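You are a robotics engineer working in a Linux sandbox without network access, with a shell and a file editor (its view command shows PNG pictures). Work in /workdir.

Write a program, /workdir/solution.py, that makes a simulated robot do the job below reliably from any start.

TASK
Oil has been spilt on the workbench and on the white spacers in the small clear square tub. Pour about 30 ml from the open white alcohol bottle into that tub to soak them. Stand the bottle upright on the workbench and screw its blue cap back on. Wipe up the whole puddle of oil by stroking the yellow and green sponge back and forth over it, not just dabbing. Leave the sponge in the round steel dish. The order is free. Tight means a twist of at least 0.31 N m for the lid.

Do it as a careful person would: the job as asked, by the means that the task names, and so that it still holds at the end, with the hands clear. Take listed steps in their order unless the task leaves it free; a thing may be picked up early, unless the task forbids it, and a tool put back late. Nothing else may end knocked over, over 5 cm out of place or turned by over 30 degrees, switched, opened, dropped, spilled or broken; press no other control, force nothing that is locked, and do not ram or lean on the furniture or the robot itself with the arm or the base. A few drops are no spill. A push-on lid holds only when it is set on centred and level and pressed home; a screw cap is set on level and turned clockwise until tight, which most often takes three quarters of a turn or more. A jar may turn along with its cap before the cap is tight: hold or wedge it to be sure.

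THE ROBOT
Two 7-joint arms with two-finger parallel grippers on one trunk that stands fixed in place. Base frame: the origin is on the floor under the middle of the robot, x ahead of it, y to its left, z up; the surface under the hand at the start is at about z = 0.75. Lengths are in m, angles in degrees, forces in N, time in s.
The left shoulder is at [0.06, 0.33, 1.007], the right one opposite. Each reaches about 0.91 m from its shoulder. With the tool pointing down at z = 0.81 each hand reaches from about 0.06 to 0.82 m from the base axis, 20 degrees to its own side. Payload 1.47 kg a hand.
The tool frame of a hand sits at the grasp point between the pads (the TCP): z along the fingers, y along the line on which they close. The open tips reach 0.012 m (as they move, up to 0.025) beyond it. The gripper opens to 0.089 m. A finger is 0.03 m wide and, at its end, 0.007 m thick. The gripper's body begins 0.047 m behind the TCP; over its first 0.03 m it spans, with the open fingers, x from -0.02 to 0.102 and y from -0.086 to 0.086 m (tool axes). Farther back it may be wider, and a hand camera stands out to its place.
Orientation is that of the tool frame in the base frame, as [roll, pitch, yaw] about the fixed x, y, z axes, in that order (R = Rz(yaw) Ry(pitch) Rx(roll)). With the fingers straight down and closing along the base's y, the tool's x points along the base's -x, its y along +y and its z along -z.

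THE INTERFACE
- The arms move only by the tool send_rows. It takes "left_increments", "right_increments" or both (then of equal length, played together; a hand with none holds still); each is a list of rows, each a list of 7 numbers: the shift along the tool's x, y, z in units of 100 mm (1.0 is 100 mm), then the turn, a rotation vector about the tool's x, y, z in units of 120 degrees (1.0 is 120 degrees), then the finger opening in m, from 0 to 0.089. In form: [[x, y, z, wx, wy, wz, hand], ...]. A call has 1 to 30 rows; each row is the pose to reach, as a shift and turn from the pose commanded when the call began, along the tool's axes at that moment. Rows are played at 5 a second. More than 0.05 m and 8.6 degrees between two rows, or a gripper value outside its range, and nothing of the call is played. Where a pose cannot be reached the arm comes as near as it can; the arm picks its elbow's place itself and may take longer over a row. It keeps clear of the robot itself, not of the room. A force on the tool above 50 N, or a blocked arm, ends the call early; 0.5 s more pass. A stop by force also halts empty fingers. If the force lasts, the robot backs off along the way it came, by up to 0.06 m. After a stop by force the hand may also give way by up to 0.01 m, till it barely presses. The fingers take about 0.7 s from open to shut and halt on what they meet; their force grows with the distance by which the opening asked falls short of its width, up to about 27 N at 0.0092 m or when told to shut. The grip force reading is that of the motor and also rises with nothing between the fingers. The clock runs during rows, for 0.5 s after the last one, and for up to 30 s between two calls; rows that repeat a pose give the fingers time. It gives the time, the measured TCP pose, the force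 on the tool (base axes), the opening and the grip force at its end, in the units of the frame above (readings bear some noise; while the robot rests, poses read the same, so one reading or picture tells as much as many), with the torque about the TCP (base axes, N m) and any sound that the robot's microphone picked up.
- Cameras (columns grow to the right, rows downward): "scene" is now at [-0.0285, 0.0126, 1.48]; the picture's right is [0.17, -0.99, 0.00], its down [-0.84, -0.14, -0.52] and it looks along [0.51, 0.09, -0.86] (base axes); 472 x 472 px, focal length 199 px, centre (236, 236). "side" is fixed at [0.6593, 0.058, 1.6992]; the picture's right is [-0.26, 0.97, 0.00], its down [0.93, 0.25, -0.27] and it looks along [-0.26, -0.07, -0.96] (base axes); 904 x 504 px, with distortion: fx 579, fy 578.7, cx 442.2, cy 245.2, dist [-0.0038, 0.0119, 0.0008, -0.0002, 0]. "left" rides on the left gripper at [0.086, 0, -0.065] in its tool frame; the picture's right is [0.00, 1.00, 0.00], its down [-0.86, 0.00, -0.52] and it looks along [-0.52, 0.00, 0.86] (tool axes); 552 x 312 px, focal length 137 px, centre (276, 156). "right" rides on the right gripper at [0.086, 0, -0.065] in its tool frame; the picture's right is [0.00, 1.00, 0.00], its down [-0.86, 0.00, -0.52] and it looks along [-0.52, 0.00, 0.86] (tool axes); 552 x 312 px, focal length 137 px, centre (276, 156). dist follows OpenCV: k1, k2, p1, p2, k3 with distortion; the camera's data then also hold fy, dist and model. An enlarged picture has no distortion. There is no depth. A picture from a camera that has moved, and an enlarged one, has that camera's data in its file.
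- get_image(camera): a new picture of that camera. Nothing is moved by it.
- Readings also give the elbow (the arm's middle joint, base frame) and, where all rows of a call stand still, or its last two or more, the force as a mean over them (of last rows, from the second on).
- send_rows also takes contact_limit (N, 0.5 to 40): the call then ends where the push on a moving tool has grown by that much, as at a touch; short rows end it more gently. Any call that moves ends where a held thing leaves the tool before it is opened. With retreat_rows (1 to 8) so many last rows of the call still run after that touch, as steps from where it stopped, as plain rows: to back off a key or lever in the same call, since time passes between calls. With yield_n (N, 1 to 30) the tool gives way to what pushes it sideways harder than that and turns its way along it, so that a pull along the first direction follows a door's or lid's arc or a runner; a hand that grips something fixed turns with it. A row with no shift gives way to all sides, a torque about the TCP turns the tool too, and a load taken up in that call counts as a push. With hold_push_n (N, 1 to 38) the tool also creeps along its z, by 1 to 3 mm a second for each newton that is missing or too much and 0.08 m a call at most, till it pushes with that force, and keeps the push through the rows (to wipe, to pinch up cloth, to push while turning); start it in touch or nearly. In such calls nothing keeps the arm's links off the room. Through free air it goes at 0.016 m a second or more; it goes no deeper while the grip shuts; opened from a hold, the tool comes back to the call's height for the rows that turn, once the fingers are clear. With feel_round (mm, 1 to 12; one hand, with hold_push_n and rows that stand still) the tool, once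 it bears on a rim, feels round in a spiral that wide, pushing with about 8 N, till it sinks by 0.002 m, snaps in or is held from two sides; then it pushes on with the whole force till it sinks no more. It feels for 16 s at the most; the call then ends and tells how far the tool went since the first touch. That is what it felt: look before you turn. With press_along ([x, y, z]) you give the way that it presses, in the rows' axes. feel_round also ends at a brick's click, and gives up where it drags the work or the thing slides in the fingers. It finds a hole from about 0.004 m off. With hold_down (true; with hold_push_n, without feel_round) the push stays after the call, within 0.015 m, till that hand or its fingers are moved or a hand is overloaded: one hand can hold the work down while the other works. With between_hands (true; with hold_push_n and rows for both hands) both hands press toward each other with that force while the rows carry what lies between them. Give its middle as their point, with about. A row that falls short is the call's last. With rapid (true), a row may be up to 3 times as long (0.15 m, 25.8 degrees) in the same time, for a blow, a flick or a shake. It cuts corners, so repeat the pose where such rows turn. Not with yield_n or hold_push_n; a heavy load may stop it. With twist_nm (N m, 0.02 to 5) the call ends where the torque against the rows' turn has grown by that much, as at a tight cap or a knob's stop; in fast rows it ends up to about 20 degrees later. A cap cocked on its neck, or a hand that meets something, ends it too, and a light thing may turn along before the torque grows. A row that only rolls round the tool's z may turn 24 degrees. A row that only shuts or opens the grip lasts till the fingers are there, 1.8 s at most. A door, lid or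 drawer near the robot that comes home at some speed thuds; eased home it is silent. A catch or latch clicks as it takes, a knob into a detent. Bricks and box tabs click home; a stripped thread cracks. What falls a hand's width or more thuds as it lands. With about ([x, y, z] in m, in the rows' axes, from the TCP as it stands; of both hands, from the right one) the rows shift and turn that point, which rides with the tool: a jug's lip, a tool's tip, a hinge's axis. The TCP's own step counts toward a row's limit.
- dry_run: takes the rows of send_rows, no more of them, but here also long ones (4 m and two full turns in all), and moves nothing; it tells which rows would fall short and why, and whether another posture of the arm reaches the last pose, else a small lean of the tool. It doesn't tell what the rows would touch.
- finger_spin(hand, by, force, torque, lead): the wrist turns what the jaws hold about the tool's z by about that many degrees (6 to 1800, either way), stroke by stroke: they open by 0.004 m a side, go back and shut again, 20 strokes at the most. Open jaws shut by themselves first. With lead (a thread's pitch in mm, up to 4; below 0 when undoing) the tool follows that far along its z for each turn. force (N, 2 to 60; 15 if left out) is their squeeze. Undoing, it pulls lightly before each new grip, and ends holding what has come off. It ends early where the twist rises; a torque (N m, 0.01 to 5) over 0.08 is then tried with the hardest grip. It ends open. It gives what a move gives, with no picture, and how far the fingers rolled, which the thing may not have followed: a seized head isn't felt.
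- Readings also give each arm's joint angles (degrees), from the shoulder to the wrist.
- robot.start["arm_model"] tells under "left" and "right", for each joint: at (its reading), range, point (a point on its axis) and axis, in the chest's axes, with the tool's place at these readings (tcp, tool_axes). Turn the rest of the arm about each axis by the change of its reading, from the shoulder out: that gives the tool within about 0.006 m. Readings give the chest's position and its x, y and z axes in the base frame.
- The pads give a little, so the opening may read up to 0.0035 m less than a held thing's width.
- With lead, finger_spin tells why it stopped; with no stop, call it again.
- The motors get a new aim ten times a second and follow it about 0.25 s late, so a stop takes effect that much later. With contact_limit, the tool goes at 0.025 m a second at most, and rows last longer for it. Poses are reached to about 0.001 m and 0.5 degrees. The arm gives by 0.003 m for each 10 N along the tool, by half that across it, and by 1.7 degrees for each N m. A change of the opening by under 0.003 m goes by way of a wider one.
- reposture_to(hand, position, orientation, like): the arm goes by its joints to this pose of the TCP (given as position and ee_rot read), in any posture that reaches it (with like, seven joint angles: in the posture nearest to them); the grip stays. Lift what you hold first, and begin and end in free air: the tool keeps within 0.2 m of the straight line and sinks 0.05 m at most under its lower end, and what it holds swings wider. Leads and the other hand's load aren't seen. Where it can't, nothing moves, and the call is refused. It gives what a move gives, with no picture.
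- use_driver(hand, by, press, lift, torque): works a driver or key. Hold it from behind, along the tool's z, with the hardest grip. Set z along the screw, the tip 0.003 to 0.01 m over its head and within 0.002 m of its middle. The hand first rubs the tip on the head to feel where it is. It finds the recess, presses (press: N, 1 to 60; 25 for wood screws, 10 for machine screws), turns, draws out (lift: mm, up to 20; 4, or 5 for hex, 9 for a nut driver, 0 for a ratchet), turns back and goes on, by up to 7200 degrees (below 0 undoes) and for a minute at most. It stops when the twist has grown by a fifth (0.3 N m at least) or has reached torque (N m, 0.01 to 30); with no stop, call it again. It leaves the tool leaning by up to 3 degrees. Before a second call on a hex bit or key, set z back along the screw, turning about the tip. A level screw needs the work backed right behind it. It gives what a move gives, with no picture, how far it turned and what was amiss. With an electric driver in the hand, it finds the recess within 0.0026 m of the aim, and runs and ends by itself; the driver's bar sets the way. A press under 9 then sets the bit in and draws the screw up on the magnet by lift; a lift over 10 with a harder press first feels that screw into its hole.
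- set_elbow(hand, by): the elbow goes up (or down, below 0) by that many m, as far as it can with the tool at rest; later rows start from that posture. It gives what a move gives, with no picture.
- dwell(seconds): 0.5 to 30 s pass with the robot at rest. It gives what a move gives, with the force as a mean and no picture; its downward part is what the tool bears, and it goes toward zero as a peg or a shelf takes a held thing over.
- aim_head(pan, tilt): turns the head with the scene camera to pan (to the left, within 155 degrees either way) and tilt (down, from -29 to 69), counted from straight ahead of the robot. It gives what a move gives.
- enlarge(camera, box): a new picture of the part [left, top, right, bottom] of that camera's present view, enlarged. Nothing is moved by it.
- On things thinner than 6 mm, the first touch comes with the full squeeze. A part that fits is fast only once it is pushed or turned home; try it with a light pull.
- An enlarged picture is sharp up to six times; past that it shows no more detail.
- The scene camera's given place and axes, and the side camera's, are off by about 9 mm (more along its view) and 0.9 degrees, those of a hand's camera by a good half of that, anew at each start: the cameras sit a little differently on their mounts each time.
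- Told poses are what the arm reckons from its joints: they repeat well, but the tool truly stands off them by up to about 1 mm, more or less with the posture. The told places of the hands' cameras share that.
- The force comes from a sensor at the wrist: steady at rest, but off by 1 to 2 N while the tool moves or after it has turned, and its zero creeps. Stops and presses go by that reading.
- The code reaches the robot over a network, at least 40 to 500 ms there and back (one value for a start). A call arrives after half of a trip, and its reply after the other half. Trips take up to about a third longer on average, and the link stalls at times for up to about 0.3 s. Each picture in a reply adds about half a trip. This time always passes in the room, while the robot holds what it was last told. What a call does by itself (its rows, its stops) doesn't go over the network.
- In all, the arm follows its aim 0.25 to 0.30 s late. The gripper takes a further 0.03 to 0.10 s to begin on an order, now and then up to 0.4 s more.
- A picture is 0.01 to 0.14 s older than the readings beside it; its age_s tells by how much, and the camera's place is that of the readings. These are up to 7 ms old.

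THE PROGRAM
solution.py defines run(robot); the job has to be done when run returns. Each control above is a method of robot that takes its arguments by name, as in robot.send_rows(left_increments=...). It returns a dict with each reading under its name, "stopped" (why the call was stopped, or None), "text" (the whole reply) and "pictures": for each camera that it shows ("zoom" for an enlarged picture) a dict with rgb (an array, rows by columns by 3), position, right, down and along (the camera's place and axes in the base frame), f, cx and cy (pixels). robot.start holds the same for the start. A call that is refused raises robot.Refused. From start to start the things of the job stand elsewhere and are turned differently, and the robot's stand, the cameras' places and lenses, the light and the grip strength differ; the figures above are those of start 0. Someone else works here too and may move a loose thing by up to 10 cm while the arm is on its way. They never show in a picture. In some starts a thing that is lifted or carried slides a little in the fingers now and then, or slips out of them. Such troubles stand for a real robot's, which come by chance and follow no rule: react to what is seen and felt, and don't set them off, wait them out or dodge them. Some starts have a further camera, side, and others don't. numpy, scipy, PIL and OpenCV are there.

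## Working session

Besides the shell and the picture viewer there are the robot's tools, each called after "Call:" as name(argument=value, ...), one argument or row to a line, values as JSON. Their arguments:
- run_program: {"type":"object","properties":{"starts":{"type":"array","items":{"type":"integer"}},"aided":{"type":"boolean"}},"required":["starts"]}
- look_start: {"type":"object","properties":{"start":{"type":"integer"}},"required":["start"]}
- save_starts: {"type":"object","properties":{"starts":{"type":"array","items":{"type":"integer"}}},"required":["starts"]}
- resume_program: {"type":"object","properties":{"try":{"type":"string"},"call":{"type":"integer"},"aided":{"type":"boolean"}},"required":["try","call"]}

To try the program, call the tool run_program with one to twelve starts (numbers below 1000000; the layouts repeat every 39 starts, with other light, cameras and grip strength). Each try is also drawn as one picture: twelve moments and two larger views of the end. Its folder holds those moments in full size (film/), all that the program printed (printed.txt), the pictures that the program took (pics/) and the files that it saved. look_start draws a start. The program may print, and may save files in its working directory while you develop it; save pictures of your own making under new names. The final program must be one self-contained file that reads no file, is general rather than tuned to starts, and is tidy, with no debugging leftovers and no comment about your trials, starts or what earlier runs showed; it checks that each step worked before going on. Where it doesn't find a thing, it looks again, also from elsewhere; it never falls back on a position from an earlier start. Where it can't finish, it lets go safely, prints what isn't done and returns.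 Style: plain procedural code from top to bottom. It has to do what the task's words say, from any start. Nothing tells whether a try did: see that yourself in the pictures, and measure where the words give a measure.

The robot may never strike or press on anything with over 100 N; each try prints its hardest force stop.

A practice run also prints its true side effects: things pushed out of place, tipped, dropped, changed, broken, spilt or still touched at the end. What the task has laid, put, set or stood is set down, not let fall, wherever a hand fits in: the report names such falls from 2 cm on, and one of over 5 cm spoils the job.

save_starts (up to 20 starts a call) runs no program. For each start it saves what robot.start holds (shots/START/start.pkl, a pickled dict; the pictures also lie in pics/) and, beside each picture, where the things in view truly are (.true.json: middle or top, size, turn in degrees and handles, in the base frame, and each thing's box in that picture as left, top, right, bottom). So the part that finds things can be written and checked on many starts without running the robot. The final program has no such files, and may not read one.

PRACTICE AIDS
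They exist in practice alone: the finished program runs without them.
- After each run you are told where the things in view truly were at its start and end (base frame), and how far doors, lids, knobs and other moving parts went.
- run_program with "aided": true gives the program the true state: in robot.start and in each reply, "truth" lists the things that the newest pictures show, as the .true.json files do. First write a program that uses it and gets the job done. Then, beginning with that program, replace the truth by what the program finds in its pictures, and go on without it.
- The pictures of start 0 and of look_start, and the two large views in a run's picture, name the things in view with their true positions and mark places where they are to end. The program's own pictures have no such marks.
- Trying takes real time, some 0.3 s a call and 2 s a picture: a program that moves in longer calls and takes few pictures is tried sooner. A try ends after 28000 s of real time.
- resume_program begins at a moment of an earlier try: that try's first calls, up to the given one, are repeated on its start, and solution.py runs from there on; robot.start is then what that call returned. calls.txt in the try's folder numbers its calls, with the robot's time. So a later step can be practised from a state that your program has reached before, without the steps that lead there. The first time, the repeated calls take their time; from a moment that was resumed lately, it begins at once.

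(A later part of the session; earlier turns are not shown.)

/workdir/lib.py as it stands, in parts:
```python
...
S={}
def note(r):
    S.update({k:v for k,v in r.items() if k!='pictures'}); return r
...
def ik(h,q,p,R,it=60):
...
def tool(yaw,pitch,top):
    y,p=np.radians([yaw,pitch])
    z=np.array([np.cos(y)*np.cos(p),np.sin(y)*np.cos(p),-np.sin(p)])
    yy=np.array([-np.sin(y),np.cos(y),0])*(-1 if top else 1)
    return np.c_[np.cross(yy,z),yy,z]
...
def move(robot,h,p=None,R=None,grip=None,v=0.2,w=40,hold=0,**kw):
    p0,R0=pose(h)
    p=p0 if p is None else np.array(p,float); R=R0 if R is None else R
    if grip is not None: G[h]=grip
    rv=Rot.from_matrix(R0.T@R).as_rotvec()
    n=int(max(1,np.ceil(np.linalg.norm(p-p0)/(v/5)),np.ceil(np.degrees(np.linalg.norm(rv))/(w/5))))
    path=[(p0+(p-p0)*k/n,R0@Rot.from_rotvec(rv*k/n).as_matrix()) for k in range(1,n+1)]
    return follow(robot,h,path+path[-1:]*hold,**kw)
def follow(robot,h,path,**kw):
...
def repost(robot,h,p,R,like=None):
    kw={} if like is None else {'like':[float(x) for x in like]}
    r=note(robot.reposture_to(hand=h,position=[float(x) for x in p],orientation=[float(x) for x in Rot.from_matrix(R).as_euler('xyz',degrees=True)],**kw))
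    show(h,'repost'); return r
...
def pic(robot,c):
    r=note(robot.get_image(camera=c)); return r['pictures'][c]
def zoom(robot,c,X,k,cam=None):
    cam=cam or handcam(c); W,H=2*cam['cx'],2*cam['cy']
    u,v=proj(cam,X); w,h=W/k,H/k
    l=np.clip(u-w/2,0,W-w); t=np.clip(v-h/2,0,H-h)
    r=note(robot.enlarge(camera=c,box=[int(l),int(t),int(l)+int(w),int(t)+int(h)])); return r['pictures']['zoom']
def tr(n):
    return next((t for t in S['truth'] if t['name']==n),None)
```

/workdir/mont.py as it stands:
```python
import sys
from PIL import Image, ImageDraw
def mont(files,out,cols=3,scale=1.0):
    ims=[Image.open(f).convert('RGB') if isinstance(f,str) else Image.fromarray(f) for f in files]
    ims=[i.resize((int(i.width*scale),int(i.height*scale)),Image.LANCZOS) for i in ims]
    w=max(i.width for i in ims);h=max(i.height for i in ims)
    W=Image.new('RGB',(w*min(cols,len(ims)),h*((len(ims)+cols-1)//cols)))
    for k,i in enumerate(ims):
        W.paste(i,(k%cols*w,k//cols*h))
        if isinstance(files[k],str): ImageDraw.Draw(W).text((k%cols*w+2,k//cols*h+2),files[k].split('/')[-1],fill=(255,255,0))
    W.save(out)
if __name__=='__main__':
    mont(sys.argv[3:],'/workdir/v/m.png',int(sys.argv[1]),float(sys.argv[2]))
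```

View /workdir/v/m.png

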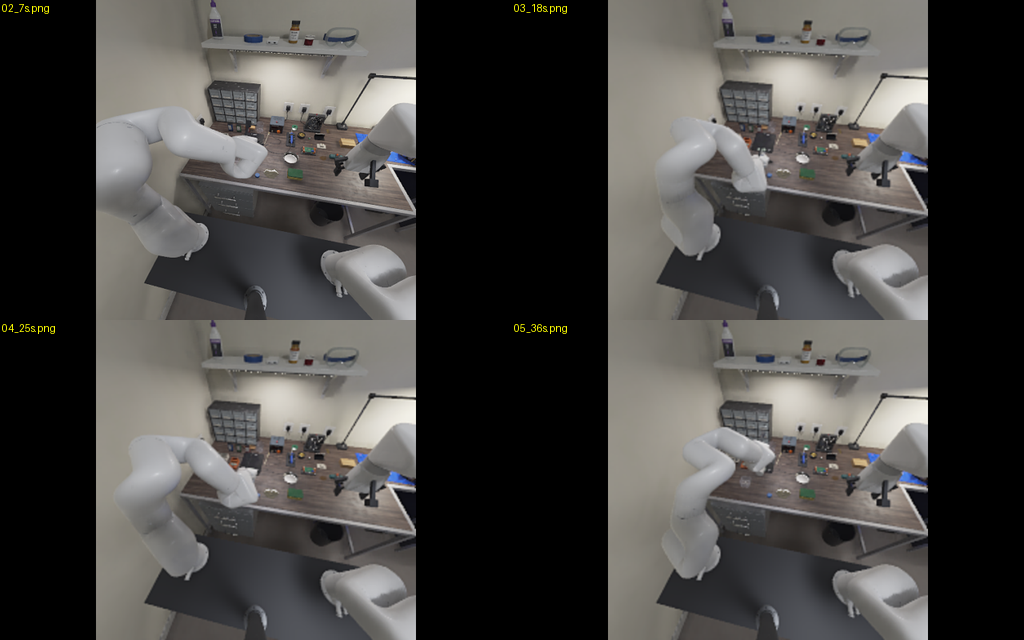

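```bash
cd /workdir; cat > e2.py <<'E'
def run(robot):
    note(robot.start)
    b=np.array(tr('alcohol bottle')['centre'])
    move(robot,'right',[0.35,-0.3,1.05])
    P=35; H=0.08
    az=np.degrees(np.arctan2(b[1]-0.33,b[0]-0.06)); yaw=az+20
    R=tool(yaw,P,True); g=np.r_[b[:2],0.75+H]
    q,e=ik('left',[-az,0,0,120,0,-30,0],g+[0,0,0.15],R); print(q,e)
    repost(robot,'left',g+[0,0,0.15],R,q)
    Rr=tool(90,60,True); pr=np.array([b[0],b[1]-0.22,0.85])
    q,e=ik('right',[30,0,0,120,0,60,0],pr+[0,0,0.1],Rr); print(q,e)
    repost(robot,'right',pr+[0,0,0.1],Rr,q)
    move(robot,'right',pr,tool(90,30,True))
    zoom(robot,'right',b,2)
    move(robot,'left',g,R)
    move(robot,'left',grip=0.0,hold=2)
    zoom(robot,'right',b,1.5); print(tr('alcohol bottle'))
    for dz in (0.005,0.01,0.02,0.04,0.06):
        move(robot,'left',g+[0,0,dz],R,v=0.05,hold=3);print(tr('alcohol bottle'))
    zoom(robot,'right',b,1.5); print(tr('alcohol bottle'))
    move(robot,'left',g+[0.05,0.1,dz],R,v=0.1,hold=3);print(tr('alcohol bottle'))
    move(robot,'left',g+[0.0,0.,dz],R,v=0.1,hold=3);print(tr('alcohol bottle'))
    zoom(robot,'right',b,1.5); print(tr('alcohol bottle'))
E
cat lib.py e2.py > solution.py
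```

```text
(no output)
```

Call:
run_program(
  starts=[3,22,42],
  aided=true,
)

```text
start 3: the program ran to its end; ended at 26 s after 17 calls; force stops 0; side effects: alcohol is still touched; picture: runs/005_start3/film.png
truly, at the start (base frame, m): alcohol bottle middle [0.53, 0.15, 0.824], turned -90.0 degrees; small tub middle [0.53, 0.27, 0.771], turned -90.0 degrees; workbench top [0.77, -0.1, 0.75], turned -90.0 degrees; sponge middle [0.51, -0.15, 0.766]; steel parts dish middle [0.64, -0.12, 0.765], turned -90.0 degrees; nylon spacer middle [0.518, 0.258, 0.76], turned -90.0 degrees; nylon spacer middle [0.518, 0.282, 0.76], turned -90.0 degrees; lid middle [0.46, 0.09, 0.758], turned -90.0 degrees; nylon spacer middle [0.532, 0.27, 0.76], turned -90.0 degrees; bench scale tare button middle [0.674, 0.13, 0.769], slid to -0.0 (shut 0.0, open 0.002); pack checker middle [0.716, 0.322, 0.769], turned -90.0 degrees
truly, at the end (base frame, m): alcohol bottle middle [0.53, 0.149, 0.884], turned -90.0 degrees; small tub middle [0.53, 0.27, 0.771], turned -90.0 degrees; workbench top [0.77, -0.1, 0.75], turned -90.0 degrees; sponge middle [0.51, -0.15, 0.766]; steel parts dish middle [0.64, -0.12, 0.765], turned -90.0 degrees; lid middle [0.46, 0.09, 0.758], turned -90.0 degrees; nylon spacer middle [0.518, 0.258, 0.76], turned -90.0 degrees; nylon spacer middle [0.532, 0.27, 0.76], turned -90.0 degrees; nylon spacer middle [0.518, 0.282, 0.76], turned -90.0 degrees; bench scale tare button middle [0.674, 0.13, 0.769], slid to -0.0 (shut 0.0, open 0.002); wire offcut middle [0.714, -0.176, 0.751], turned -33.0 degrees; iron cord middle [0.767, -0.01, 0.757]; checker button middle [0.682, 0.322, 0.768], slid to -0.0 (shut 0.0,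 open 0.002); wire offcut middle [0.685, -0.26, 0.751], turned -69.0 degrees; bench scale middle [0.76, 0.185, 0.759], turned -90.0 degrees; pack checker middle [0.716, 0.322, 0.769], turned -90.0 degrees
truly, parts that move: bench scale tare button slides from 0 (shut) to 2 (open) mm: -0 at the start, -0 to -0 on the way, -0 at the end; checker button slides from 0 (shut) to 2 (open) mm: -0 at the start, -0 to -0 on the way, -0 at the end; charger switch slides from 0 (shut) to 10 (open) mm: 0 at the start, 0 to 0 on the way, 0 at the end
 0.8348] [-180.0, -54.9, -0.9] F [0.1, -0.1, -2.2] w 0.0536 27.6 q [20.5, 28.1, 19.8, 146.1, 44.8, -55.5, -14.2] el [0.2242, 0.25, 1.2421] None
{'name': 'alcohol bottle', 'centre': [0.53, 0.149, 0.829], 'size': [0.054, 0.054, 0.148], 'yaw': -90.0, 'tilt': 0, 'foot_top_z': [0.755, 0.903]}
move t 15.3 left [0.529, 0.1506, 0.8403] [-179.8, -55.4, -1.5] F [0.2, -0.3, -2.3] w 0.0536 28.2 q [20.2, 27.0, 19.9, 147.1, 44.2, -55.5, -14.2] el [0.2199, 0.252, 1.2458] None
{'name': 'alcohol bottle', 'centre': [0.529, 0.15, 0.834], 'size': [0.054, 0.054, 0.148], 'yaw': -91.0, 'tilt': 0, 'foot_top_z': [0.76, 0.909]}
move t 16.8 left [0.5307, 0.1499, 0.8497] [180.0, -54.9, -0.9] F [-0.1, -0.1, -2.0] w 0.0536 27.7 q [20.6, 24.8, 20.1, 146.6, 46.8, -53.1, -15.8] el [0.21, 0.2539, 1.252] None
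{'name': 'alcohol bottle', 'centre': [0.53, 0.149, 0.843], 'size': [0.054, 0.054, 0.148], 'yaw': -90.0, 'tilt': 0, 'foot_top_z': [0.769, 0.918]}
move t 18.6 left [0.5299, 0.1505, 0.87] [180.0, -54.9, -0.9] F [-0.2, 0.0, -2.2] w 0.0536 27.4 q [21.0, 20.2, 20.4, 147.2, 49.9, -49.9, -18.4] el [0.191, 0.26, 1.2649] None
{'name': 'alcohol bottle', 'centre': [0.53, 0.15, 0.864], 'size': [0.054, 0.054, 0.148], 'yaw': -90.0, 'tilt': 0, 'foot_top_z': [0.79, 0.938]}
move t 20.5 left [0.5302, 0.1497, 0.8905] [180.0, -54.9, -0.9] F [-0.1, -0.4, -1.9] w 0.0536 27.6 q [21.7, 16.0, 20.5, 147.0, 53.8, -46.6, -21.9] el [0.1719, 0.2659, 1.2749] None
{'name': 'alcohol bottle', 'centre': [0.53, 0.149, 0.884], 'size': [0.054, 0.054, 0.148], 'yaw': -90.0, 'tilt': 0, 'foot_top_z': [0.81, 0.958]}
{'name': 'alcohol bottle', 'centre': [0.53, 0.149, 0.884], 'size': [0.054, 0.054, 0.148], 'yaw': -90.0, 'tilt': 0, 'foot_top_z': [0.81, 0.958]}
move t 23.1 left [0.5798, 0.2504, 0.8896] [180.0, -54.9, -0.9] F [0.1, -0.1, -2.1] w 0.0536 27.7 q [4.7, 14.3, 13.7, 150.2, 24.7, -41.2, -11.8] el [0.1801, 0.3081, 1.2782] None
{'name': 'alcohol bottle', 'centre': [0.58, 0.25, 0.883], 'size': [0.054, 0.054, 0.148], 'yaw': -90.0, 'tilt': 0, 'foot_top_z': [0.809, 0.958]}
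move t 25.6 left [0.5295, 0.1501, 0.8902] [-180.0, -55.3, -1.1] F [0.0, -0.3, -1.9] w 0.0536 27.9 q [22.3, 16.1, 19.7, 147.6, 52.4, -47.1, -20.7] el [0.1719, 0.265, 1.275] None
{'name': 'alcohol bottle', 'centre': [0.53, 0.149, 0.884], 'size': [0.054, 0.054, 0.148], 'yaw': -90.0, 'tilt': 0, 'foot_top_z': [0.81, 0.958]}
{'name': 'alcohol bottle', 'centre': [0.53, 0.149, 0.884], 'size': [0.054, 0.054, 0.148], 'yaw': -90.0, 'tilt': 0, 'foot_top_z': [0.81, 0.958]}

start 22: the program ran to its end; ended at 24 s after 17 calls; force stops 0; side effects: alcohol is still touched; picture: runs/005_start22/film.png
truly, at the start (base frame, m): alcohol bottle middle [0.53, 0.1, 0.824], turned -90.0 degrees; small tub middle [0.53, 0.22, 0.771], turned -90.0 degrees; workbench top [0.77, -0.15, 0.75], turned -90.0 degrees; sponge middle [0.51, -0.2, 0.766]; steel parts dish middle [0.64, -0.17, 0.765], turned -90.0 degrees; nylon spacer middle [0.518, 0.232, 0.76], turned -90.0 degrees; nylon spacer middle [0.518, 0.208, 0.76], turned -90.0 degrees; nylon spacer middle [0.532, 0.22, 0.76], turned -90.0 degrees; lid middle [0.46, 0.04, 0.758], turned -90.0 degrees; checker button middle [0.682, 0.272, 0.768], slid to -0.0 (shut 0.0, open 0.002)
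truly, at the end (base frame, m): alcohol bottle middle [0.53, 0.1, 0.884], turned -89.0 degrees; small tub middle [0.53, 0.22, 0.771], turned -90.0 degrees; workbench top [0.77, -0.15, 0.75], turned -90.0 degrees; sponge middle [0.51, -0.2, 0.766]; steel parts dish middle [0.64, -0.17, 0.765], turned -90.0 degrees; lid middle [0.46, 0.04, 0.758], turned -90.0 degrees; nylon spacer middle [0.518, 0.208, 0.76], turned -90.0 degrees; nylon spacer middle [0.532, 0.22, 0.76], turned -90.0 degrees; nylon spacer middle [0.518, 0.232, 0.76], turned -90.0 degrees; bench scale tare button middle [0.674, 0.08, 0.769], slid to -0.0 (shut 0.0, open 0.002); wire offcut middle [0.714, -0.226, 0.751], turned -33.0 degrees; checker button middle [0.682, 0.272, 0.768], slid to -0.0 (shut 0.0, open 0.002); iron cord middle [0.767, -0.06, 0.757]; wire offcut middle [0.685, -0.31, 0.751], turned -69.0 degrees; bench scale middle [0.76, 0.135, 0.759], turned -90.0 degrees; pack checker middle [0.716, 0.272, 0.769], turned -90.0 degrees
truly, parts that move: checker button slides from 0 (shut) to 2 (open) mm: -0 at the start, -0 to -0 on the way, -0 at the end; bench scale tare button slides from 0 (shut) to 2 (open) mm: -0 at the start, -0 to -0 on the way, -0 at the end; charger switch slides from 0 (shut) to 10 (open) mm: 0 at the start, 0 to 0 on the way, 0 at the end
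, 0.0996, 0.8347] [179.8, -55.1, -5.9] F [-0.5, 0.8, -1.1] w 0.0531 27.8 q [25.9, 29.7, 18.8, 142.2, 45.0, -53.8, -16.0] el [0.222, 0.233, 1.2371] None
{'name': 'alcohol bottle', 'centre': [0.531, 0.1, 0.828], 'size': [0.054, 0.054, 0.148], 'yaw': -89.0, 'tilt': 0, 'foot_top_z': [0.754, 0.902]}
move t 14.4 left [0.5309, 0.0999, 0.8402] [179.8, -55.1, -5.9] F [-0.4, 0.9, -1.1] w 0.0531 27.5 q [26.0, 28.5, 18.9, 142.3, 45.6, -53.0, -16.6] el [0.2181, 0.2339, 1.2412] None
{'name': 'alcohol bottle', 'centre': [0.531, 0.1, 0.834], 'size': [0.054, 0.054, 0.148], 'yaw': -89.0, 'tilt': 0, 'foot_top_z': [0.76, 0.908]}
move t 15.9 left [0.5292, 0.1007, 0.85] [179.6, -54.6, -5.7] F [-0.5, 0.8, -1.2] w 0.0531 28.0 q [26.0, 25.9, 19.1, 142.9, 47.3, -50.9, -17.8] el [0.2079, 0.2389, 1.249] None
{'name': 'alcohol bottle', 'centre': [0.529, 0.101, 0.844], 'size': [0.054, 0.054, 0.148], 'yaw': -89.0, 'tilt': 1, 'foot_top_z': [0.769, 0.918]}
move t 17.7 left [0.5297, 0.1, 0.8705] [179.9, -55.1, -5.9] F [-0.5, 0.8, -1.1] w 0.0531 27.6 q [26.7, 22.3, 19.2, 143.0, 50.3, -48.8, -20.4] el [0.1931, 0.2439, 1.2591] None
{'name': 'alcohol bottle', 'centre': [0.53, 0.1, 0.864], 'size': [0.054, 0.054, 0.148], 'yaw': -89.0, 'tilt': 0, 'foot_top_z': [0.79, 0.938]}
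move t 19.3 left [0.5302, 0.0995, 0.8893] [-179.3, -55.0, -7.1] F [-0.5, 0.8, -1.2] w 0.0531 28.0 q [27.4, 18.5, 19.0, 142.8, 53.7, -45.6, -24.3] el [0.1769, 0.2498, 1.2689] None
{'name': 'alcohol bottle', 'centre': [0.531, 0.1, 0.883], 'size': [0.054, 0.054, 0.148], 'yaw': -90.0, 'tilt': 0, 'foot_top_z': [0.809, 0.957]}
{'name': 'alcohol bottle', 'centre': [0.531, 0.1, 0.883], 'size': [0.054, 0.054, 0.148], 'yaw': -90.0, 'tilt': 0, 'foot_top_z': [0.809, 0.957]}
move t 21.9 left [0.5799, 0.2005, 0.8898] [180.0, -55.0, -5.8] F [-0.5, 0.8, -1.2] w 0.0531 27.2 q [10.3, 15.6, 13.7, 148.1, 25.8, -40.7, -12.9] el [0.184, 0.295, 1.2759] None
{'name': 'alcohol bottle', 'centre': [0.58, 0.201, 0.883], 'size': [0.054, 0.054, 0.148], 'yaw': -89.0, 'tilt': 0, 'foot_top_z': [0.809, 0.958]}
move t 24.3 left [0.53, 0.1, 0.8899] [179.9, -55.0, -5.9] F [-0.5, 0.8, -1.1] w 0.0531 27.9 q [28.2, 18.3, 18.2, 143.0, 53.8, -45.4, -23.5] el [0.1751, 0.25, 1.2699] None
{'name': 'alcohol bottle', 'centre': [0.53, 0.1, 0.884], 'size': [0.054, 0.054, 0.148], 'yaw': -89.0, 'tilt': 0, 'foot_top_z': [0.809, 0.958]}
{'name': 'alcohol bottle', 'centre': [0.53, 0.1, 0.884], 'size': [0.054, 0.054, 0.148], 'yaw': -89.0, 'tilt': 0, 'foot_top_z': [0.809, 0.958]}

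start 42: the program ran to its end; ended at 33 s after 17 calls; force stops 0; side effects: alcohol is still touched; picture: runs/005_start42/film.png
truly, at the start (base frame, m): alcohol bottle middle [0.53, 0.15, 0.824], turned -90.0 degrees; small tub middle [0.53, 0.27, 0.771], turned -90.0 degrees; workbench top [0.77, -0.1, 0.75], turned -90.0 degrees; sponge middle [0.51, -0.15, 0.766]; steel parts dish middle [0.64, -0.12, 0.765], turned -90.0 degrees; nylon spacer middle [0.518, 0.282, 0.76], turned -90.0 degrees; nylon spacer middle [0.518, 0.258, 0.76], turned -90.0 degrees; nylon spacer middle [0.532, 0.27, 0.76], turned -90.0 degrees; lid middle [0.46, 0.09, 0.758], turned -90.0 degrees
truly, at the end (base frame, m): alcohol bottle middle [0.528, 0.149, 0.882], turned -86.0 degrees; small tub middle [0.53, 0.27, 0.771], turned -90.0 degrees; workbench top [0.77, -0.1, 0.75], turned -90.0 degrees; sponge middle [0.51, -0.15, 0.766]; steel parts dish middle [0.64, -0.12, 0.765], turned -90.0 degrees; lid middle [0.46, 0.09, 0.758], turned -90.0 degrees; nylon spacer middle [0.518, 0.258, 0.76], turned -90.0 degrees; nylon spacer middle [0.532, 0.27, 0.76], turned -90.0 degrees; nylon spacer middle [0.518, 0.282, 0.76], turned -90.0 degrees; bench scale tare button middle [0.674, 0.13, 0.769], slid to -0.0 (shut 0.0, open 0.002); iron cord middle [0.767, -0.01, 0.757]; checker button middle [0.682, 0.322, 0.768], slid to -0.0 (shut 0.0, open 0.002); bench scale middle [0.76, 0.185, 0.759], turned -90.0 degrees; pack checker middle [0.716, 0.322, 0.769], turned -90.0 degrees; green motor driver board middle [0.75, -0.255, 0.775], turned -90.0 degrees; board holder middle [0.75, -0.255, 0.763], turned -90.0 degrees
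truly, parts that move: bench scale tare button slides from 0 (shut) to 2 (open) mm: -0 at the start, -0 to -0 on the way, -0 at the end; sprung jaw of the board holder slides from 0 (shut) to 14 (open) mm: 3.8 at the start, 3.8 to 3.8 on the way, 3.8 at the end; checker button slides from 0 (shut) to 2 (open) mm: -0 at the start, -0 to -0 on the way, -0 at the end; charger switch slides from 0 (shut) to 10 (open) mm: 0 at the start, 0 to 0 on the way, 0 at the end
9.7, -55.1, -1.1] F [-1.2, -5.0, 3.9] w 0.0536 27.5 q [26.9, 27.3, 13.0, 146.7, 43.7, -53.9, -11.0] el [0.2151, 0.2381, 1.244] None
{'name': 'alcohol bottle', 'centre': [0.53, 0.148, 0.829], 'size': [0.054, 0.054, 0.148], 'yaw': -91.0, 'tilt': 0, 'foot_top_z': [0.755, 0.903]}
move t 19.6 left [0.5306, 0.1497, 0.8403] [179.2, -54.8, -0.2] F [-1.4, -5.0, 3.3] w 0.0536 27.7 q [26.6, 25.7, 13.2, 147.1, 43.9, -52.5, -11.1] el [0.2088, 0.2421, 1.2491] None
{'name': 'alcohol bottle', 'centre': [0.53, 0.147, 0.834], 'size': [0.054, 0.054, 0.148], 'yaw': -91.0, 'tilt': 1, 'foot_top_z': [0.76, 0.909]}
move t 21.4 left [0.5292, 0.1505, 0.8497] [-179.7, -55.1, -1.5] F [-1.3, -4.9, 3.4] w 0.0536 27.9 q [26.9, 23.6, 13.2, 147.8, 44.9, -51.7, -12.6] el [0.2011, 0.245, 1.2549] None
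{'name': 'alcohol bottle', 'centre': [0.529, 0.148, 0.844], 'size': [0.054, 0.054, 0.148], 'yaw': -91.0, 'tilt': 0, 'foot_top_z': [0.77, 0.918]}
move t 23.6 left [0.5297, 0.1496, 0.8709] [-179.8, -55.1, -1.0] F [-1.1, -5.2, 3.6] w 0.0536 27.8 q [28.0, 19.5, 13.2, 147.5, 49.2, -48.5, -16.1] el [0.183, 0.2511, 1.2659] None
{'name': 'alcohol bottle', 'centre': [0.53, 0.147, 0.865], 'size': [0.054, 0.054, 0.148], 'yaw': -91.0, 'tilt': 0, 'foot_top_z': [0.791, 0.939]}
move t 25.6 left [0.5305, 0.1499, 0.8895] [179.9, -54.6, -1.2] F [-1.4, -4.8, 3.6] w 0.0536 28.2 q [28.3, 15.1, 13.2, 147.7, 51.9, -44.7, -19.5] el [0.1652, 0.2599, 1.2771] None
{'name': 'alcohol bottle', 'centre': [0.53, 0.148, 0.884], 'size': [0.054, 0.054, 0.148], 'yaw': -91.0, 'tilt': 0, 'foot_top_z': [0.809, 0.958]}
{'name': 'alcohol bottle', 'centre': [0.53, 0.148, 0.884], 'size': [0.054, 0.054, 0.148], 'yaw': -91.0, 'tilt': 0, 'foot_top_z': [0.809, 0.958]}
move t 29.1 left [0.5795, 0.2501, 0.8898] [179.5, -55.3, -0.4] F [-1.4, -5.3, 3.7] w 0.0536 27.4 q [11.0, 14.1, 6.7, 150.7, 22.3, -41.3, -8.5] el [0.178, 0.3011, 1.2791] None
{'name': 'alcohol bottle', 'centre': [0.58, 0.248, 0.884], 'size': [0.054, 0.054, 0.148], 'yaw': -91.0, 'tilt': 0, 'foot_top_z': [0.81, 0.958]}
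move t 31.9 left [0.5298, 0.151, 0.8898] [-179.9, -55.1, -1.0] F [-1.4, -5.0, 3.5] w 0.0532 27.3 q [29.0, 15.4, 12.7, 147.8, 52.1, -45.5, -19.2] el [0.166, 0.2577, 1.276] None
{'name': 'alcohol bottle', 'centre': [0.528, 0.149, 0.882], 'size': [0.054, 0.054, 0.148], 'yaw': -86.0, 'tilt': 1, 'foot_top_z': [0.808, 0.957]}
{'name': 'alcohol bottle', 'centre': [0.528, 0.149, 0.882], 'size': [0.054, 0.054, 0.148], 'yaw': -86.0, 'tilt': 1, 'foot_top_z': [0.808, 0.957]}
```

```bash
cd /workdir; head -12 runs/005_start42/printed.txt; head -10 runs/005_start22/printed.txt;  python3 mont.py 2 1.4 $(ls runs/005_start22/pics/*zoom.png | head -2) $(ls runs/005_start42/pics/*zoom.png | sed -n '2p;4p')
```

```text
move t 2.4 right [0.3491, -0.2995, 1.0498] [179.9, 0.1, 180.0] F [0.2, 0.2, 0.3] w 0.0888 0.1 q [8.1, -37.3, -1.5, 136.0, -0.9, 81.2, -173.0] el [-0.074, -0.35, 1.272] None
[ 22.3956   1.2366  22.1049 139.9889  79.5257 -35.3514 -49.0342] 2.579694634889533e-05
repost t 6.1 left [0.5294, 0.1497, 0.9798] [179.9, -55.0, -0.9] F [-1.2, -4.8, 5.6] w 0.0888 0.0 q [30.5, 1.2, 14.1, 140.0, 79.6, -35.3, -48.9] el [0.103, 0.2897, 1.2989] None
[ 24.2948   7.4874  -4.9935 116.1236  37.5979  52.1213 -93.1043] 1.8063746844605892e-06
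repost t 8.9 right [0.5298, -0.0697, 0.95] [-180.0, -29.7, 90.0] F [-0.9, 1.0, -0.4] w 0.0888 0.1 q [19.2, 7.4, 0.5, 116.1, 36.4, 51.7, -92.2] el [0.145, -0.3001, 1.2911] None
move t 10.8 right [0.5301, -0.0703, 0.8496] [179.9, -60.3, 90.0] F [-1.2, 0.8, -0.3] w 0.0888 0.1 q [10.8, 23.3, -0.9, 121.1, 79.3, 60.8, -139.0] el [0.222, -0.3003, 1.255] None
move t 13.3 left [0.5304, 0.1498, 0.8297] [-179.8, -55.1, -0.9] F [-1.6, -5.8, 4.9] w 0.0888 0.0 q [26.8, 28.3, 13.0, 146.4, 43.2, -54.6, -10.5] el [0.2191, 0.237, 1.2409] None
move t 15.3 left [0.5302, 0.1503, 0.83] [-179.8, -55.1, -1.1] F [-1.2, -4.9, 5.1] w 0.0536 27.6 q [26.7, 28.3, 13.0, 146.6, 43.0, -54.6, -10.4] el [0.2191, 0.237, 1.2409] None
{'name': 'alcohol bottle', 'centre': [0.53, 0.148, 0.824], 'size': [0.054, 0.054, 0.148], 'yaw': -91.0, 'tilt': 0, 'foot_top_z': [0.75, 0.898]}
move t 17.8 left [0.5302, 0.1499, 0.8345] [-179.7, -55.1, -1.1] F [-1.2, -5.0, 3.9] w 0.0536 27.5 q [26.9, 27.3, 13.0, 146.7, 43.7, -53.9, -11.0] el [0.2151, 0.2381, 1.244] None
{'name': 'alcohol bottle', 'centre': [0.53, 0.148, 0.829], 'size': [0.054, 0.054, 0.148], 'yaw': -91.0, 'tilt': 0, 'foot_top_z': [0.755, 0.903]}
move t 19.6 left [0.5306, 0.1497, 0.8403] [179.2, -54.8, -0.2] F [-1.4, -5.0, 3.3] w 0.0536 27.7 q [26.6, 25.7, 13.2, 147.1, 43.9, -52.5, -11.1] el [0.2088, 0.2421, 1.2491] None
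move t 1.8 right [0.3499, -0.3003, 1.0501] [179.9, 0.0, 179.9] F [0.3, 0.2, -0.3] w 0.0888 0.1 q [44.3, -43.0, -26.8, 135.1, -17.9, 85.0, -154.2] el [-0.0421, -0.463, 1.2531] None
[ 29.4537   4.6305  19.2467 135.6636  79.6914 -35.3515 -50.9808] 1.7062219549810217e-05
repost t 5.0 left [0.5296, 0.1, 0.9806] [179.6, -55.2, -5.7] F [-0.4, 0.9, 0.4] w 0.0888 0.1 q [28.4, 4.5, 20.3, 136.0, 79.1, -35.4, -50.2] el [0.115, 0.28, 1.295] None
[ 23.4227   5.1371 -10.1586 118.5522  37.5336  55.1772 -98.2666] 1.3415134788232326e-05
repost t 6.9 right [0.5302, -0.12, 0.9495] [-179.8, -29.8, 89.9] F [0.1, 0.4, -0.4] w 0.0888 0.0 q [26.6, 5.4, -13.4, 118.3, 37.6, 55.5, -98.1] el [0.1351, -0.3059, 1.294] None
move t 8.3 right [0.5308, -0.1195, 0.8511] [179.5, -60.2, 90.5] F [0.1, 0.7, -0.1] w 0.0888 0.0 q [10.0, 22.6, -7.2, 121.9, 75.9, 66.5, -140.7] el [0.219, -0.3089, 1.257] None
move t 9.8 left [0.53, 0.1, 0.8301] [-179.4, -54.9, -6.5] F [-0.3, 0.6, 0.7] w 0.0888 0.1 q [26.2, 30.6, 18.6, 141.8, 45.1, -54.3, -16.3] el [0.225, 0.2301, 1.234] None
move t 11.5 left [0.5299, 0.1007, 0.8306] [-179.3, -54.9, -6.6] F [-0.6, 0.9, 0.5] w 0.0531 27.5 q [26.1, 30.4, 18.6, 142.0, 45.0, -54.2, -16.3] el [0.2239, 0.2309, 1.234] None
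{'name': 'alcohol bottle', 'centre': [0.53, 0.101, 0.824], 'size': [0.054, 0.054, 0.148], 'yaw': -89.0, 'tilt': 0, 'foot_top_z': [0.75, 0.898]}
move t 13.0 left [0.5301, 0.0996, 0.8347] [179.8, -55.1, -5.9] F [-0.5, 0.8, -1.1] w 0.0531 27.8 q [25.9, 29.7, 18.8, 142.2, 45.0, -53.8, -16.0] el [0.222, 0.233, 1.2371] None
```

View /workdir/v/m.png

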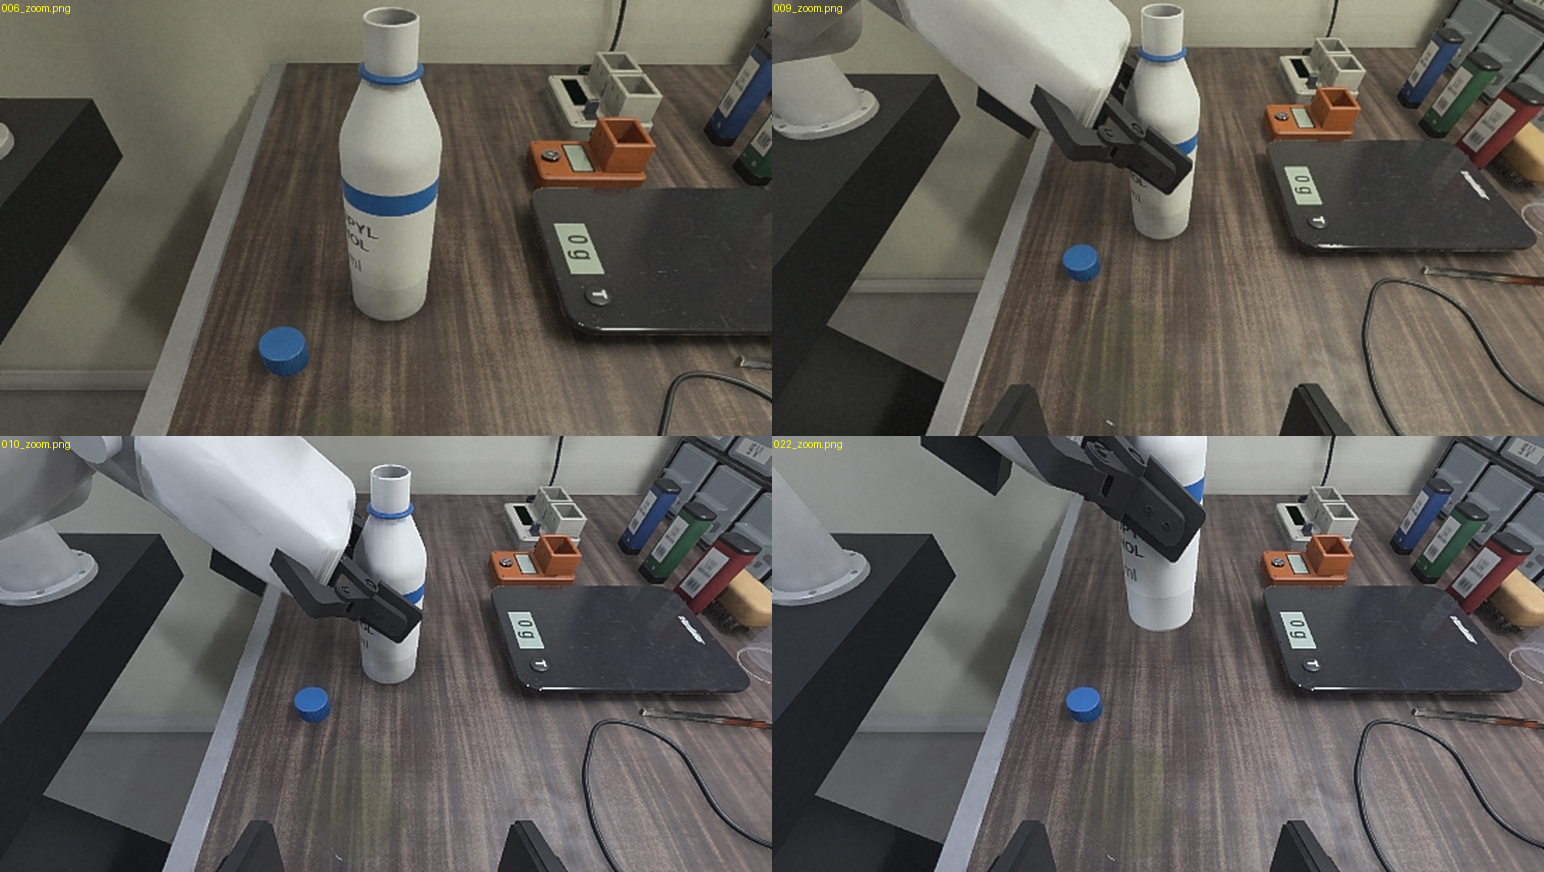

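```bash
cd /workdir; cat > e1.py <<'E'
def run(robot):
    note(robot.start)
    b=np.array(tr('alcohol bottle')['centre']); tub=np.array(tr('small tub')['centre']); bench=np.array(tr('workbench')['top'])
    note(robot.aim_head(pan=10,tilt=50))
    sc=pic(robot,'scene')
    move(robot,'right',[0.35,-0.3,1.05])
    P=35; H=0.08
    az=np.degrees(np.arctan2(b[1]-0.33,b[0]-0.06)); yaw=az+20
    R=tool(yaw,P,True); g=np.r_[b[:2],0.75+H]
    q,e=ik('left',[-az,0,0,120,0,-30,0],g+[0,0,0.15],R); print(q,e)
    repost(robot,'left',g+[0,0,0.15],R,q)
    Rr=tool(90,60,True); pr=np.array([b[0],b[1]-0.15,0.85])
    q,e=ik('right',[30,0,0,120,0,60,0],pr+[0,0,0.1],Rr); print(q,e)
    repost(robot,'right',pr+[0,0,0.1],Rr,q)
    move(robot,'right',pr,tool(80,30,True))
    move(robot,'left',g,R)
    note(robot.dwell(seconds=6)); print('W0',S['left_mean force'])
    for i in range(3):
        move(robot,'left',grip=0.0,hold=2)
        move(robot,'left',g+[0,0,0.06],R,v=0.1); print(tr('alcohol bottle'))
        if S['left_width']>0.05: break
        print('SLIP'); pic(robot,'right')
        move(robot,'left',grip=0.089,hold=2); print(tr('alcohol bottle'))
        g[:2]=tr('alcohol bottle')['centre'][:2]
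        move(robot,'left',g,R)
    note(robot.dwell(seconds=6)); print('W1',S['left_mean force'])
    sp=bench+[0.0,0.285,0.018+H]
    def weigh():
        move(robot,'left',sp+[0,0,0.045],R,v=0.15)
        move(robot,'left',sp+[0,0,0.008],R,v=0.1)
        move(robot,'left',sp-[0,0,0.004],R,v=0.01,contact_limit=3)
        move(robot,'left',grip=0.08,hold=4)
        zoom(robot,'right',bench+[-0.09,0.285,0.02],6)
        move(robot,'left',grip=0.0,hold=2)
        move(robot,'left',sp+[0,0,0.05],R,v=0.1)
    weigh()
    d=np.array([np.cos(np.radians(yaw)),np.sin(np.radians(yaw)),0])
    lip=R.T@(d*0.011+[0,0,0.148-H])
    def at(t):
        Rt=tool(yaw,P+t,True)
        z=0.75+0.042+0.012+max(0.148*np.cos(np.radians(t)),0.04*np.cos(np.radians(t)))+0.016*np.sin(np.radians(t))
        return np.r_[tub[:2]-d[:2]*0.008,z]-Rt@lip,Rt
    move(robot,'left',*at(0),v=0.15)
    follow(robot,'left',[at(t) for t in range(5,51,5)])
    for t in (60,64,68,72,75,78,81,84):
        move(robot,'left',*at(t),w=5,hold=8)
        pic(robot,'left'); print(t,tr('alcohol bottle'))
        zoom(robot,'right',tub+[0,0,0.03],5)
    follow(robot,'left',[at(t) for t in range(80,-1,-5)])
    weigh()
    zoom(robot,'right',tub+[0,0,0.0],6)
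E
cat lib.py e1.py > solution.py
```

```text
(no output)
```

Call:
run_program(
  starts=[3,22],
  aided=true,
)

```text
start 3: the program ran to its end; ended at 88 s after 53 calls; force stops 0; side effects: alcohol is still touched; picture: runs/006_start3/film.png
truly, at the start (base frame, m): alcohol bottle middle [0.53, 0.15, 0.824], turned -90.0 degrees; small tub middle [0.53, 0.27, 0.771], turned -90.0 degrees; workbench top [0.77, -0.1, 0.75], turned -90.0 degrees; sponge middle [0.51, -0.15, 0.766]; steel parts dish middle [0.64, -0.12, 0.765], turned -90.0 degrees; nylon spacer middle [0.518, 0.258, 0.76], turned -90.0 degrees; nylon spacer middle [0.518, 0.282, 0.76], turned -90.0 degrees; lid middle [0.46, 0.09, 0.758], turned -90.0 degrees; nylon spacer middle [0.532, 0.27, 0.76], turned -90.0 degrees; bench scale tare button middle [0.674, 0.13, 0.769], slid to -0.0 (shut 0.0, open 0.002); pack checker middle [0.716, 0.322, 0.769], turned -90.0 degrees
truly, at the end (base frame, m): alcohol bottle middle [0.769, 0.184, 0.89], turned -78.0 degrees; small tub middle [0.53, 0.27, 0.771], turned -90.0 degrees; workbench top [0.77, -0.1, 0.75], turned -90.0 degrees; sponge middle [0.51, -0.15, 0.766]; steel parts dish middle [0.64, -0.12, 0.765], turned -90.0 degrees; bench scale middle [0.76, 0.185, 0.759], turned -90.0 degrees; lid middle [0.46, 0.09, 0.758], turned -90.0 degrees; bench scale tare button middle [0.674, 0.13, 0.769], slid to -0.0 (shut 0.0, open 0.002); battery pack middle [0.885, 0.25, 0.786], turned -83.0 degrees; pack checker middle [0.716, 0.322, 0.769], turned -90.0 degrees; flux brush middle [0.842, 0.075, 0.754], turned -8.0 degrees; rinsing beaker middle [0.93, 0.15, 0.788], turned -90.0 degrees; checker button middle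 [0.682, 0.322, 0.768], slid to -0.0 (shut 0.0, open 0.002); board brush middle [0.93, 0.24, 0.767], turned -90.0 degrees; battery pack middle [0.885, 0.325, 0.786], turned -89.0 degrees; iron cord middle [0.767, -0.01, 0.757]
truly, parts that move: bench scale tare button slides from 0 (shut) to 2 (open) mm: -0 at the start, -0 to -0 on the way, -0 at the end; heat dial turns from 0 (shut) to 180 (open) degrees: 0 at the start, 0 to 0 on the way, 0 at the end; checker button slides from 0 (shut) to 2 (open) mm: -0 at the start, -0 to -0 on the way, -0 at the end
, 0.8474] [-179.7, 23.3, -0.8] F [-0.4, -0.1, -1.8] w 0.0528 28.3 q [-45.0, 23.3, 56.4, 118.6, -15.5, 72.5, 20.1] el [0.1919, 0.3998, 1.265] None
78 {'name': 'alcohol bottle', 'centre': [0.446, 0.272, 0.846], 'size': [0.054, 0.054, 0.148], 'yaw': -89.0, 'tilt': 79, 'foot_top_z': [0.801, 0.892]}
move t 69.2 left [0.4536, 0.2709, 0.8428] [179.7, 25.8, -1.1] F [-0.5, 0.0, -1.8] w 0.0528 28.0 q [-43.2, 26.4, 54.9, 116.1, -16.1, 75.1, 20.5] el [0.2041, 0.4061, 1.2559] None
81 {'name': 'alcohol bottle', 'centre': [0.447, 0.271, 0.842], 'size': [0.054, 0.054, 0.148], 'yaw': -90.0, 'tilt': 81, 'foot_top_z': [0.8, 0.884]}
move t 72.6 left [0.4531, 0.2717, 0.8393] [180.0, 29.2, -1.0] F [-0.6, -0.1, -1.7] w 0.0528 27.4 q [-40.6, 29.7, 53.0, 112.9, -17.0, 78.9, 21.5] el [0.2182, 0.4109, 1.246] None
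84 {'name': 'alcohol bottle', 'centre': [0.446, 0.272, 0.839], 'size': [0.054, 0.054, 0.148], 'yaw': -90.0, 'tilt': 84, 'foot_top_z': [0.801, 0.877]}
move t 77.1 left [0.5114, 0.2707, 0.8839] [-179.8, -55.0, -0.8] F [-0.1, -0.2, -1.6] w 0.0528 27.6 q [2.4, 7.5, 14.7, 164.4, 19.9, -47.6, -5.8] el [0.1481, 0.3129, 1.2912] None
move t 79.8 left [0.7699, 0.1843, 0.8928] [-179.9, -54.8, -1.3] F [0.1, 0.0, -1.8] w 0.0528 27.7 q [27.1, 39.6, -8.5, 102.6, 42.1, -18.8, -24.8] el [0.266, 0.2329, 1.1991] None
move t 80.8 left [0.7699, 0.1843, 0.8571] [-179.7, -55.3, -0.9] F [-0.1, 0.0, -2.0] w 0.0528 27.7 q [23.5, 44.3, -4.0, 101.9, 38.9, -23.9, -22.5] el [0.283, 0.237, 1.1801] None
move t 82.7 left [0.7696, 0.1856, 0.85] [179.5, -55.1, -0.6] F [0.3, 0.1, 0.3] w 0.0528 27.2 q [21.4, 44.8, -2.0, 102.2, 36.6, -24.7, -21.5] el [0.287, 0.2431, 1.1779] stopped in row 6 (left hand): the force on the tool changed by as much as was asked; the commanded pose now lies on the row's line, as far along as the tool got
    >> stopped in row 6 (left hand): the force on the tool changed by as much as was asked; the commanded pose now lies on the row's line, as far along as the tool got
move t 84.8 left [0.7696, 0.1856, 0.85] [179.5, -55.1, -0.6] F [0.1, 0.0, 0.1] w 0.08 0.0 q [21.5, 44.8, -2.1, 102.2, 36.7, -24.7, -21.5] el [0.287, 0.2431, 1.1779] None
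move t 86.6 left [0.7696, 0.1852, 0.8502] [179.4, -55.1, -0.6] F [0.0, -0.5, 0.3] w 0.0528 27.7 q [21.4, 44.8, -2.0, 102.2, 36.6, -24.7, -21.5] el [0.287, 0.2431, 1.1779] None
move t 88.0 left [0.7704, 0.1847, 0.8983] [-179.8, -54.9, -1.2] F [0.1, -0.2, -1.4] w 0.0521 26.3 q [28.5, 39.3, -10.2, 102.6, 42.6, -18.0, -24.5] el [0.2629, 0.231, 1.201] None

start 22: the program ran to its end; ended at 92 s after 58 calls; force stops 0; side effects: alcohol is still touched; picture: runs/006_start22/film.png
truly, at the start (base frame, m): alcohol bottle middle [0.53, 0.1, 0.824], turned -90.0 degrees; small tub middle [0.53, 0.22, 0.771], turned -90.0 degrees; workbench top [0.77, -0.15, 0.75], turned -90.0 degrees; sponge middle [0.51, -0.2, 0.766]; steel parts dish middle [0.64, -0.17, 0.765], turned -90.0 degrees; nylon spacer middle [0.518, 0.232, 0.76], turned -90.0 degrees; nylon spacer middle [0.518, 0.208, 0.76], turned -90.0 degrees; nylon spacer middle [0.532, 0.22, 0.76], turned -90.0 degrees; lid middle [0.46, 0.04, 0.758], turned -90.0 degrees; checker button middle [0.682, 0.272, 0.768], slid to -0.0 (shut 0.0, open 0.002)
truly, at the end (base frame, m): alcohol bottle middle [0.779, 0.135, 0.892], turned -81.0 degrees; small tub middle [0.53, 0.22, 0.771], turned -90.0 degrees; workbench top [0.77, -0.15, 0.75], turned -90.0 degrees; sponge middle [0.51, -0.2, 0.766]; steel parts dish middle [0.64, -0.17, 0.765], turned -90.0 degrees; bench scale middle [0.76, 0.135, 0.759], turned -90.0 degrees; lid middle [0.46, 0.04, 0.758], turned -90.0 degrees; bench scale tare button middle [0.674, 0.08, 0.769], slid to -0.0 (shut 0.0, open 0.002); battery pack middle [0.885, 0.2, 0.786], turned -83.0 degrees; pack checker middle [0.716, 0.272, 0.769], turned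 -90.0 degrees; flux brush middle [0.842, 0.025, 0.754], turned -8.0 degrees; rinsing beaker middle [0.93, 0.1, 0.788], turned -90.0 degrees; checker button middle [0.682, 0.272, 0.768], slid to -0.0 (shut 0.0, open 0.002); board brush middle [0.93, 0.19, 0.767], turned -90.0 degrees; battery pack middle [0.885, 0.275, 0.786], turned -89.0 degrees; iron cord middle [0.767, -0.06, 0.757]
truly, parts that move: checker button slides from 0 (shut) to 2 (open) mm: -0 at the start, -0 to -0 on the way, -0 at the end; bench scale tare button slides from 0 (shut) to 2 (open) mm: -0 at the start, -0 to -0 on the way, -0 at the end; charger switch slides from 0 (shut) to 10 (open) mm: 0 at the start, 0 to 0 on the way, 0 at the end
82, 0.8472] [-179.9, 22.9, -5.9] F [-0.2, 0.4, -1.3] w 0.0521 27.9 q [-41.7, 27.4, 60.1, 116.7, -18.9, 73.5, 23.6] el [0.208, 0.4012, 1.2549] None
78 {'name': 'alcohol bottle', 'centre': [0.453, 0.229, 0.842], 'size': [0.054, 0.054, 0.148], 'yaw': -93.0, 'tilt': 78, 'foot_top_z': [0.794, 0.89]}
move t 74.2 left [0.4533, 0.2279, 0.8433] [-180.0, 26.1, -6.4] F [-0.4, 0.3, -1.3] w 0.0521 28.2 q [-38.9, 30.6, 58.1, 113.6, -19.6, 77.2, 24.0] el [0.2229, 0.4041, 1.2449] None
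81 {'name': 'alcohol bottle', 'centre': [0.452, 0.228, 0.838], 'size': [0.054, 0.054, 0.148], 'yaw': -94.0, 'tilt': 81, 'foot_top_z': [0.794, 0.883]}
move t 77.2 left [0.4534, 0.2285, 0.8395] [-179.7, 29.1, -5.9] F [-0.4, 0.2, -1.2] w 0.0521 27.8 q [-36.4, 33.5, 56.1, 110.5, -20.0, 80.6, 24.8] el [0.236, 0.405, 1.2351] None
84 {'name': 'alcohol bottle', 'centre': [0.452, 0.229, 0.834], 'size': [0.054, 0.054, 0.148], 'yaw': -94.0, 'tilt': 84, 'foot_top_z': [0.794, 0.875]}
move t 81.6 left [0.5111, 0.2224, 0.883] [179.5, -55.1, -5.5] F [0.0, -0.1, -1.8] w 0.0521 27.8 q [5.7, 9.0, 17.8, 162.6, 21.4, -47.6, -6.7] el [0.1531, 0.3051, 1.289] None
move t 84.2 left [0.7701, 0.1346, 0.8939] [-179.7, -55.0, -6.2] F [0.1, 0.1, -1.4] w 0.0521 27.6 q [28.7, 41.3, -5.7, 98.5, 46.7, -17.8, -31.5] el [0.266, 0.2229, 1.1931] None
move t 85.3 left [0.7699, 0.1359, 0.8559] [179.7, -55.1, -6.0] F [0.2, 0.1, -1.5] w 0.0521 27.9 q [21.8, 45.5, 2.3, 98.7, 39.9, -23.4, -28.7] el [0.288, 0.2368, 1.175] None
move t 87.2 left [0.7705, 0.134, 0.8482] [-179.8, -54.9, -6.1] F [0.1, -0.2, 0.3] w 0.0521 27.7 q [23.0, 46.8, 1.2, 97.7, 40.8, -23.6, -28.7] el [0.2891, 0.231, 1.169] stopped in row 6 (left hand): the force on the tool changed by as much as was asked; the commanded pose now lies on the row's line, as far along as the tool got
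    >> stopped in row 6 (left hand): the force on the tool changed by as much as was asked; the commanded pose now lies on the row's line, as far along as the tool got
move t 89.0 left [0.7704, 0.1349, 0.8482] [-179.8, -54.9, -6.1] F [-0.1, 0.1, -0.1] w 0.0795 0.0 q [22.7, 46.8, 1.4, 97.8, 40.6, -23.7, -28.7] el [0.2899, 0.2319, 1.1689] None
move t 90.8 left [0.7704, 0.1346, 0.8483] [-179.7, -55.0, -6.2] F [-0.2, -0.1, -0.2] w 0.0521 27.6 q [22.8, 46.8, 1.4, 97.8, 40.6, -23.7, -28.7] el [0.2899, 0.2319, 1.1689] None
move t 92.0 left [0.7692, 0.135, 0.8976] [-179.7, -54.9, -6.2] F [-0.1, 0.0, -1.9] w 0.0521 27.3 q [29.4, 40.6, -6.7, 99.0, 46.5, -17.2, -30.9] el [0.2639, 0.2219, 1.1949] None
```

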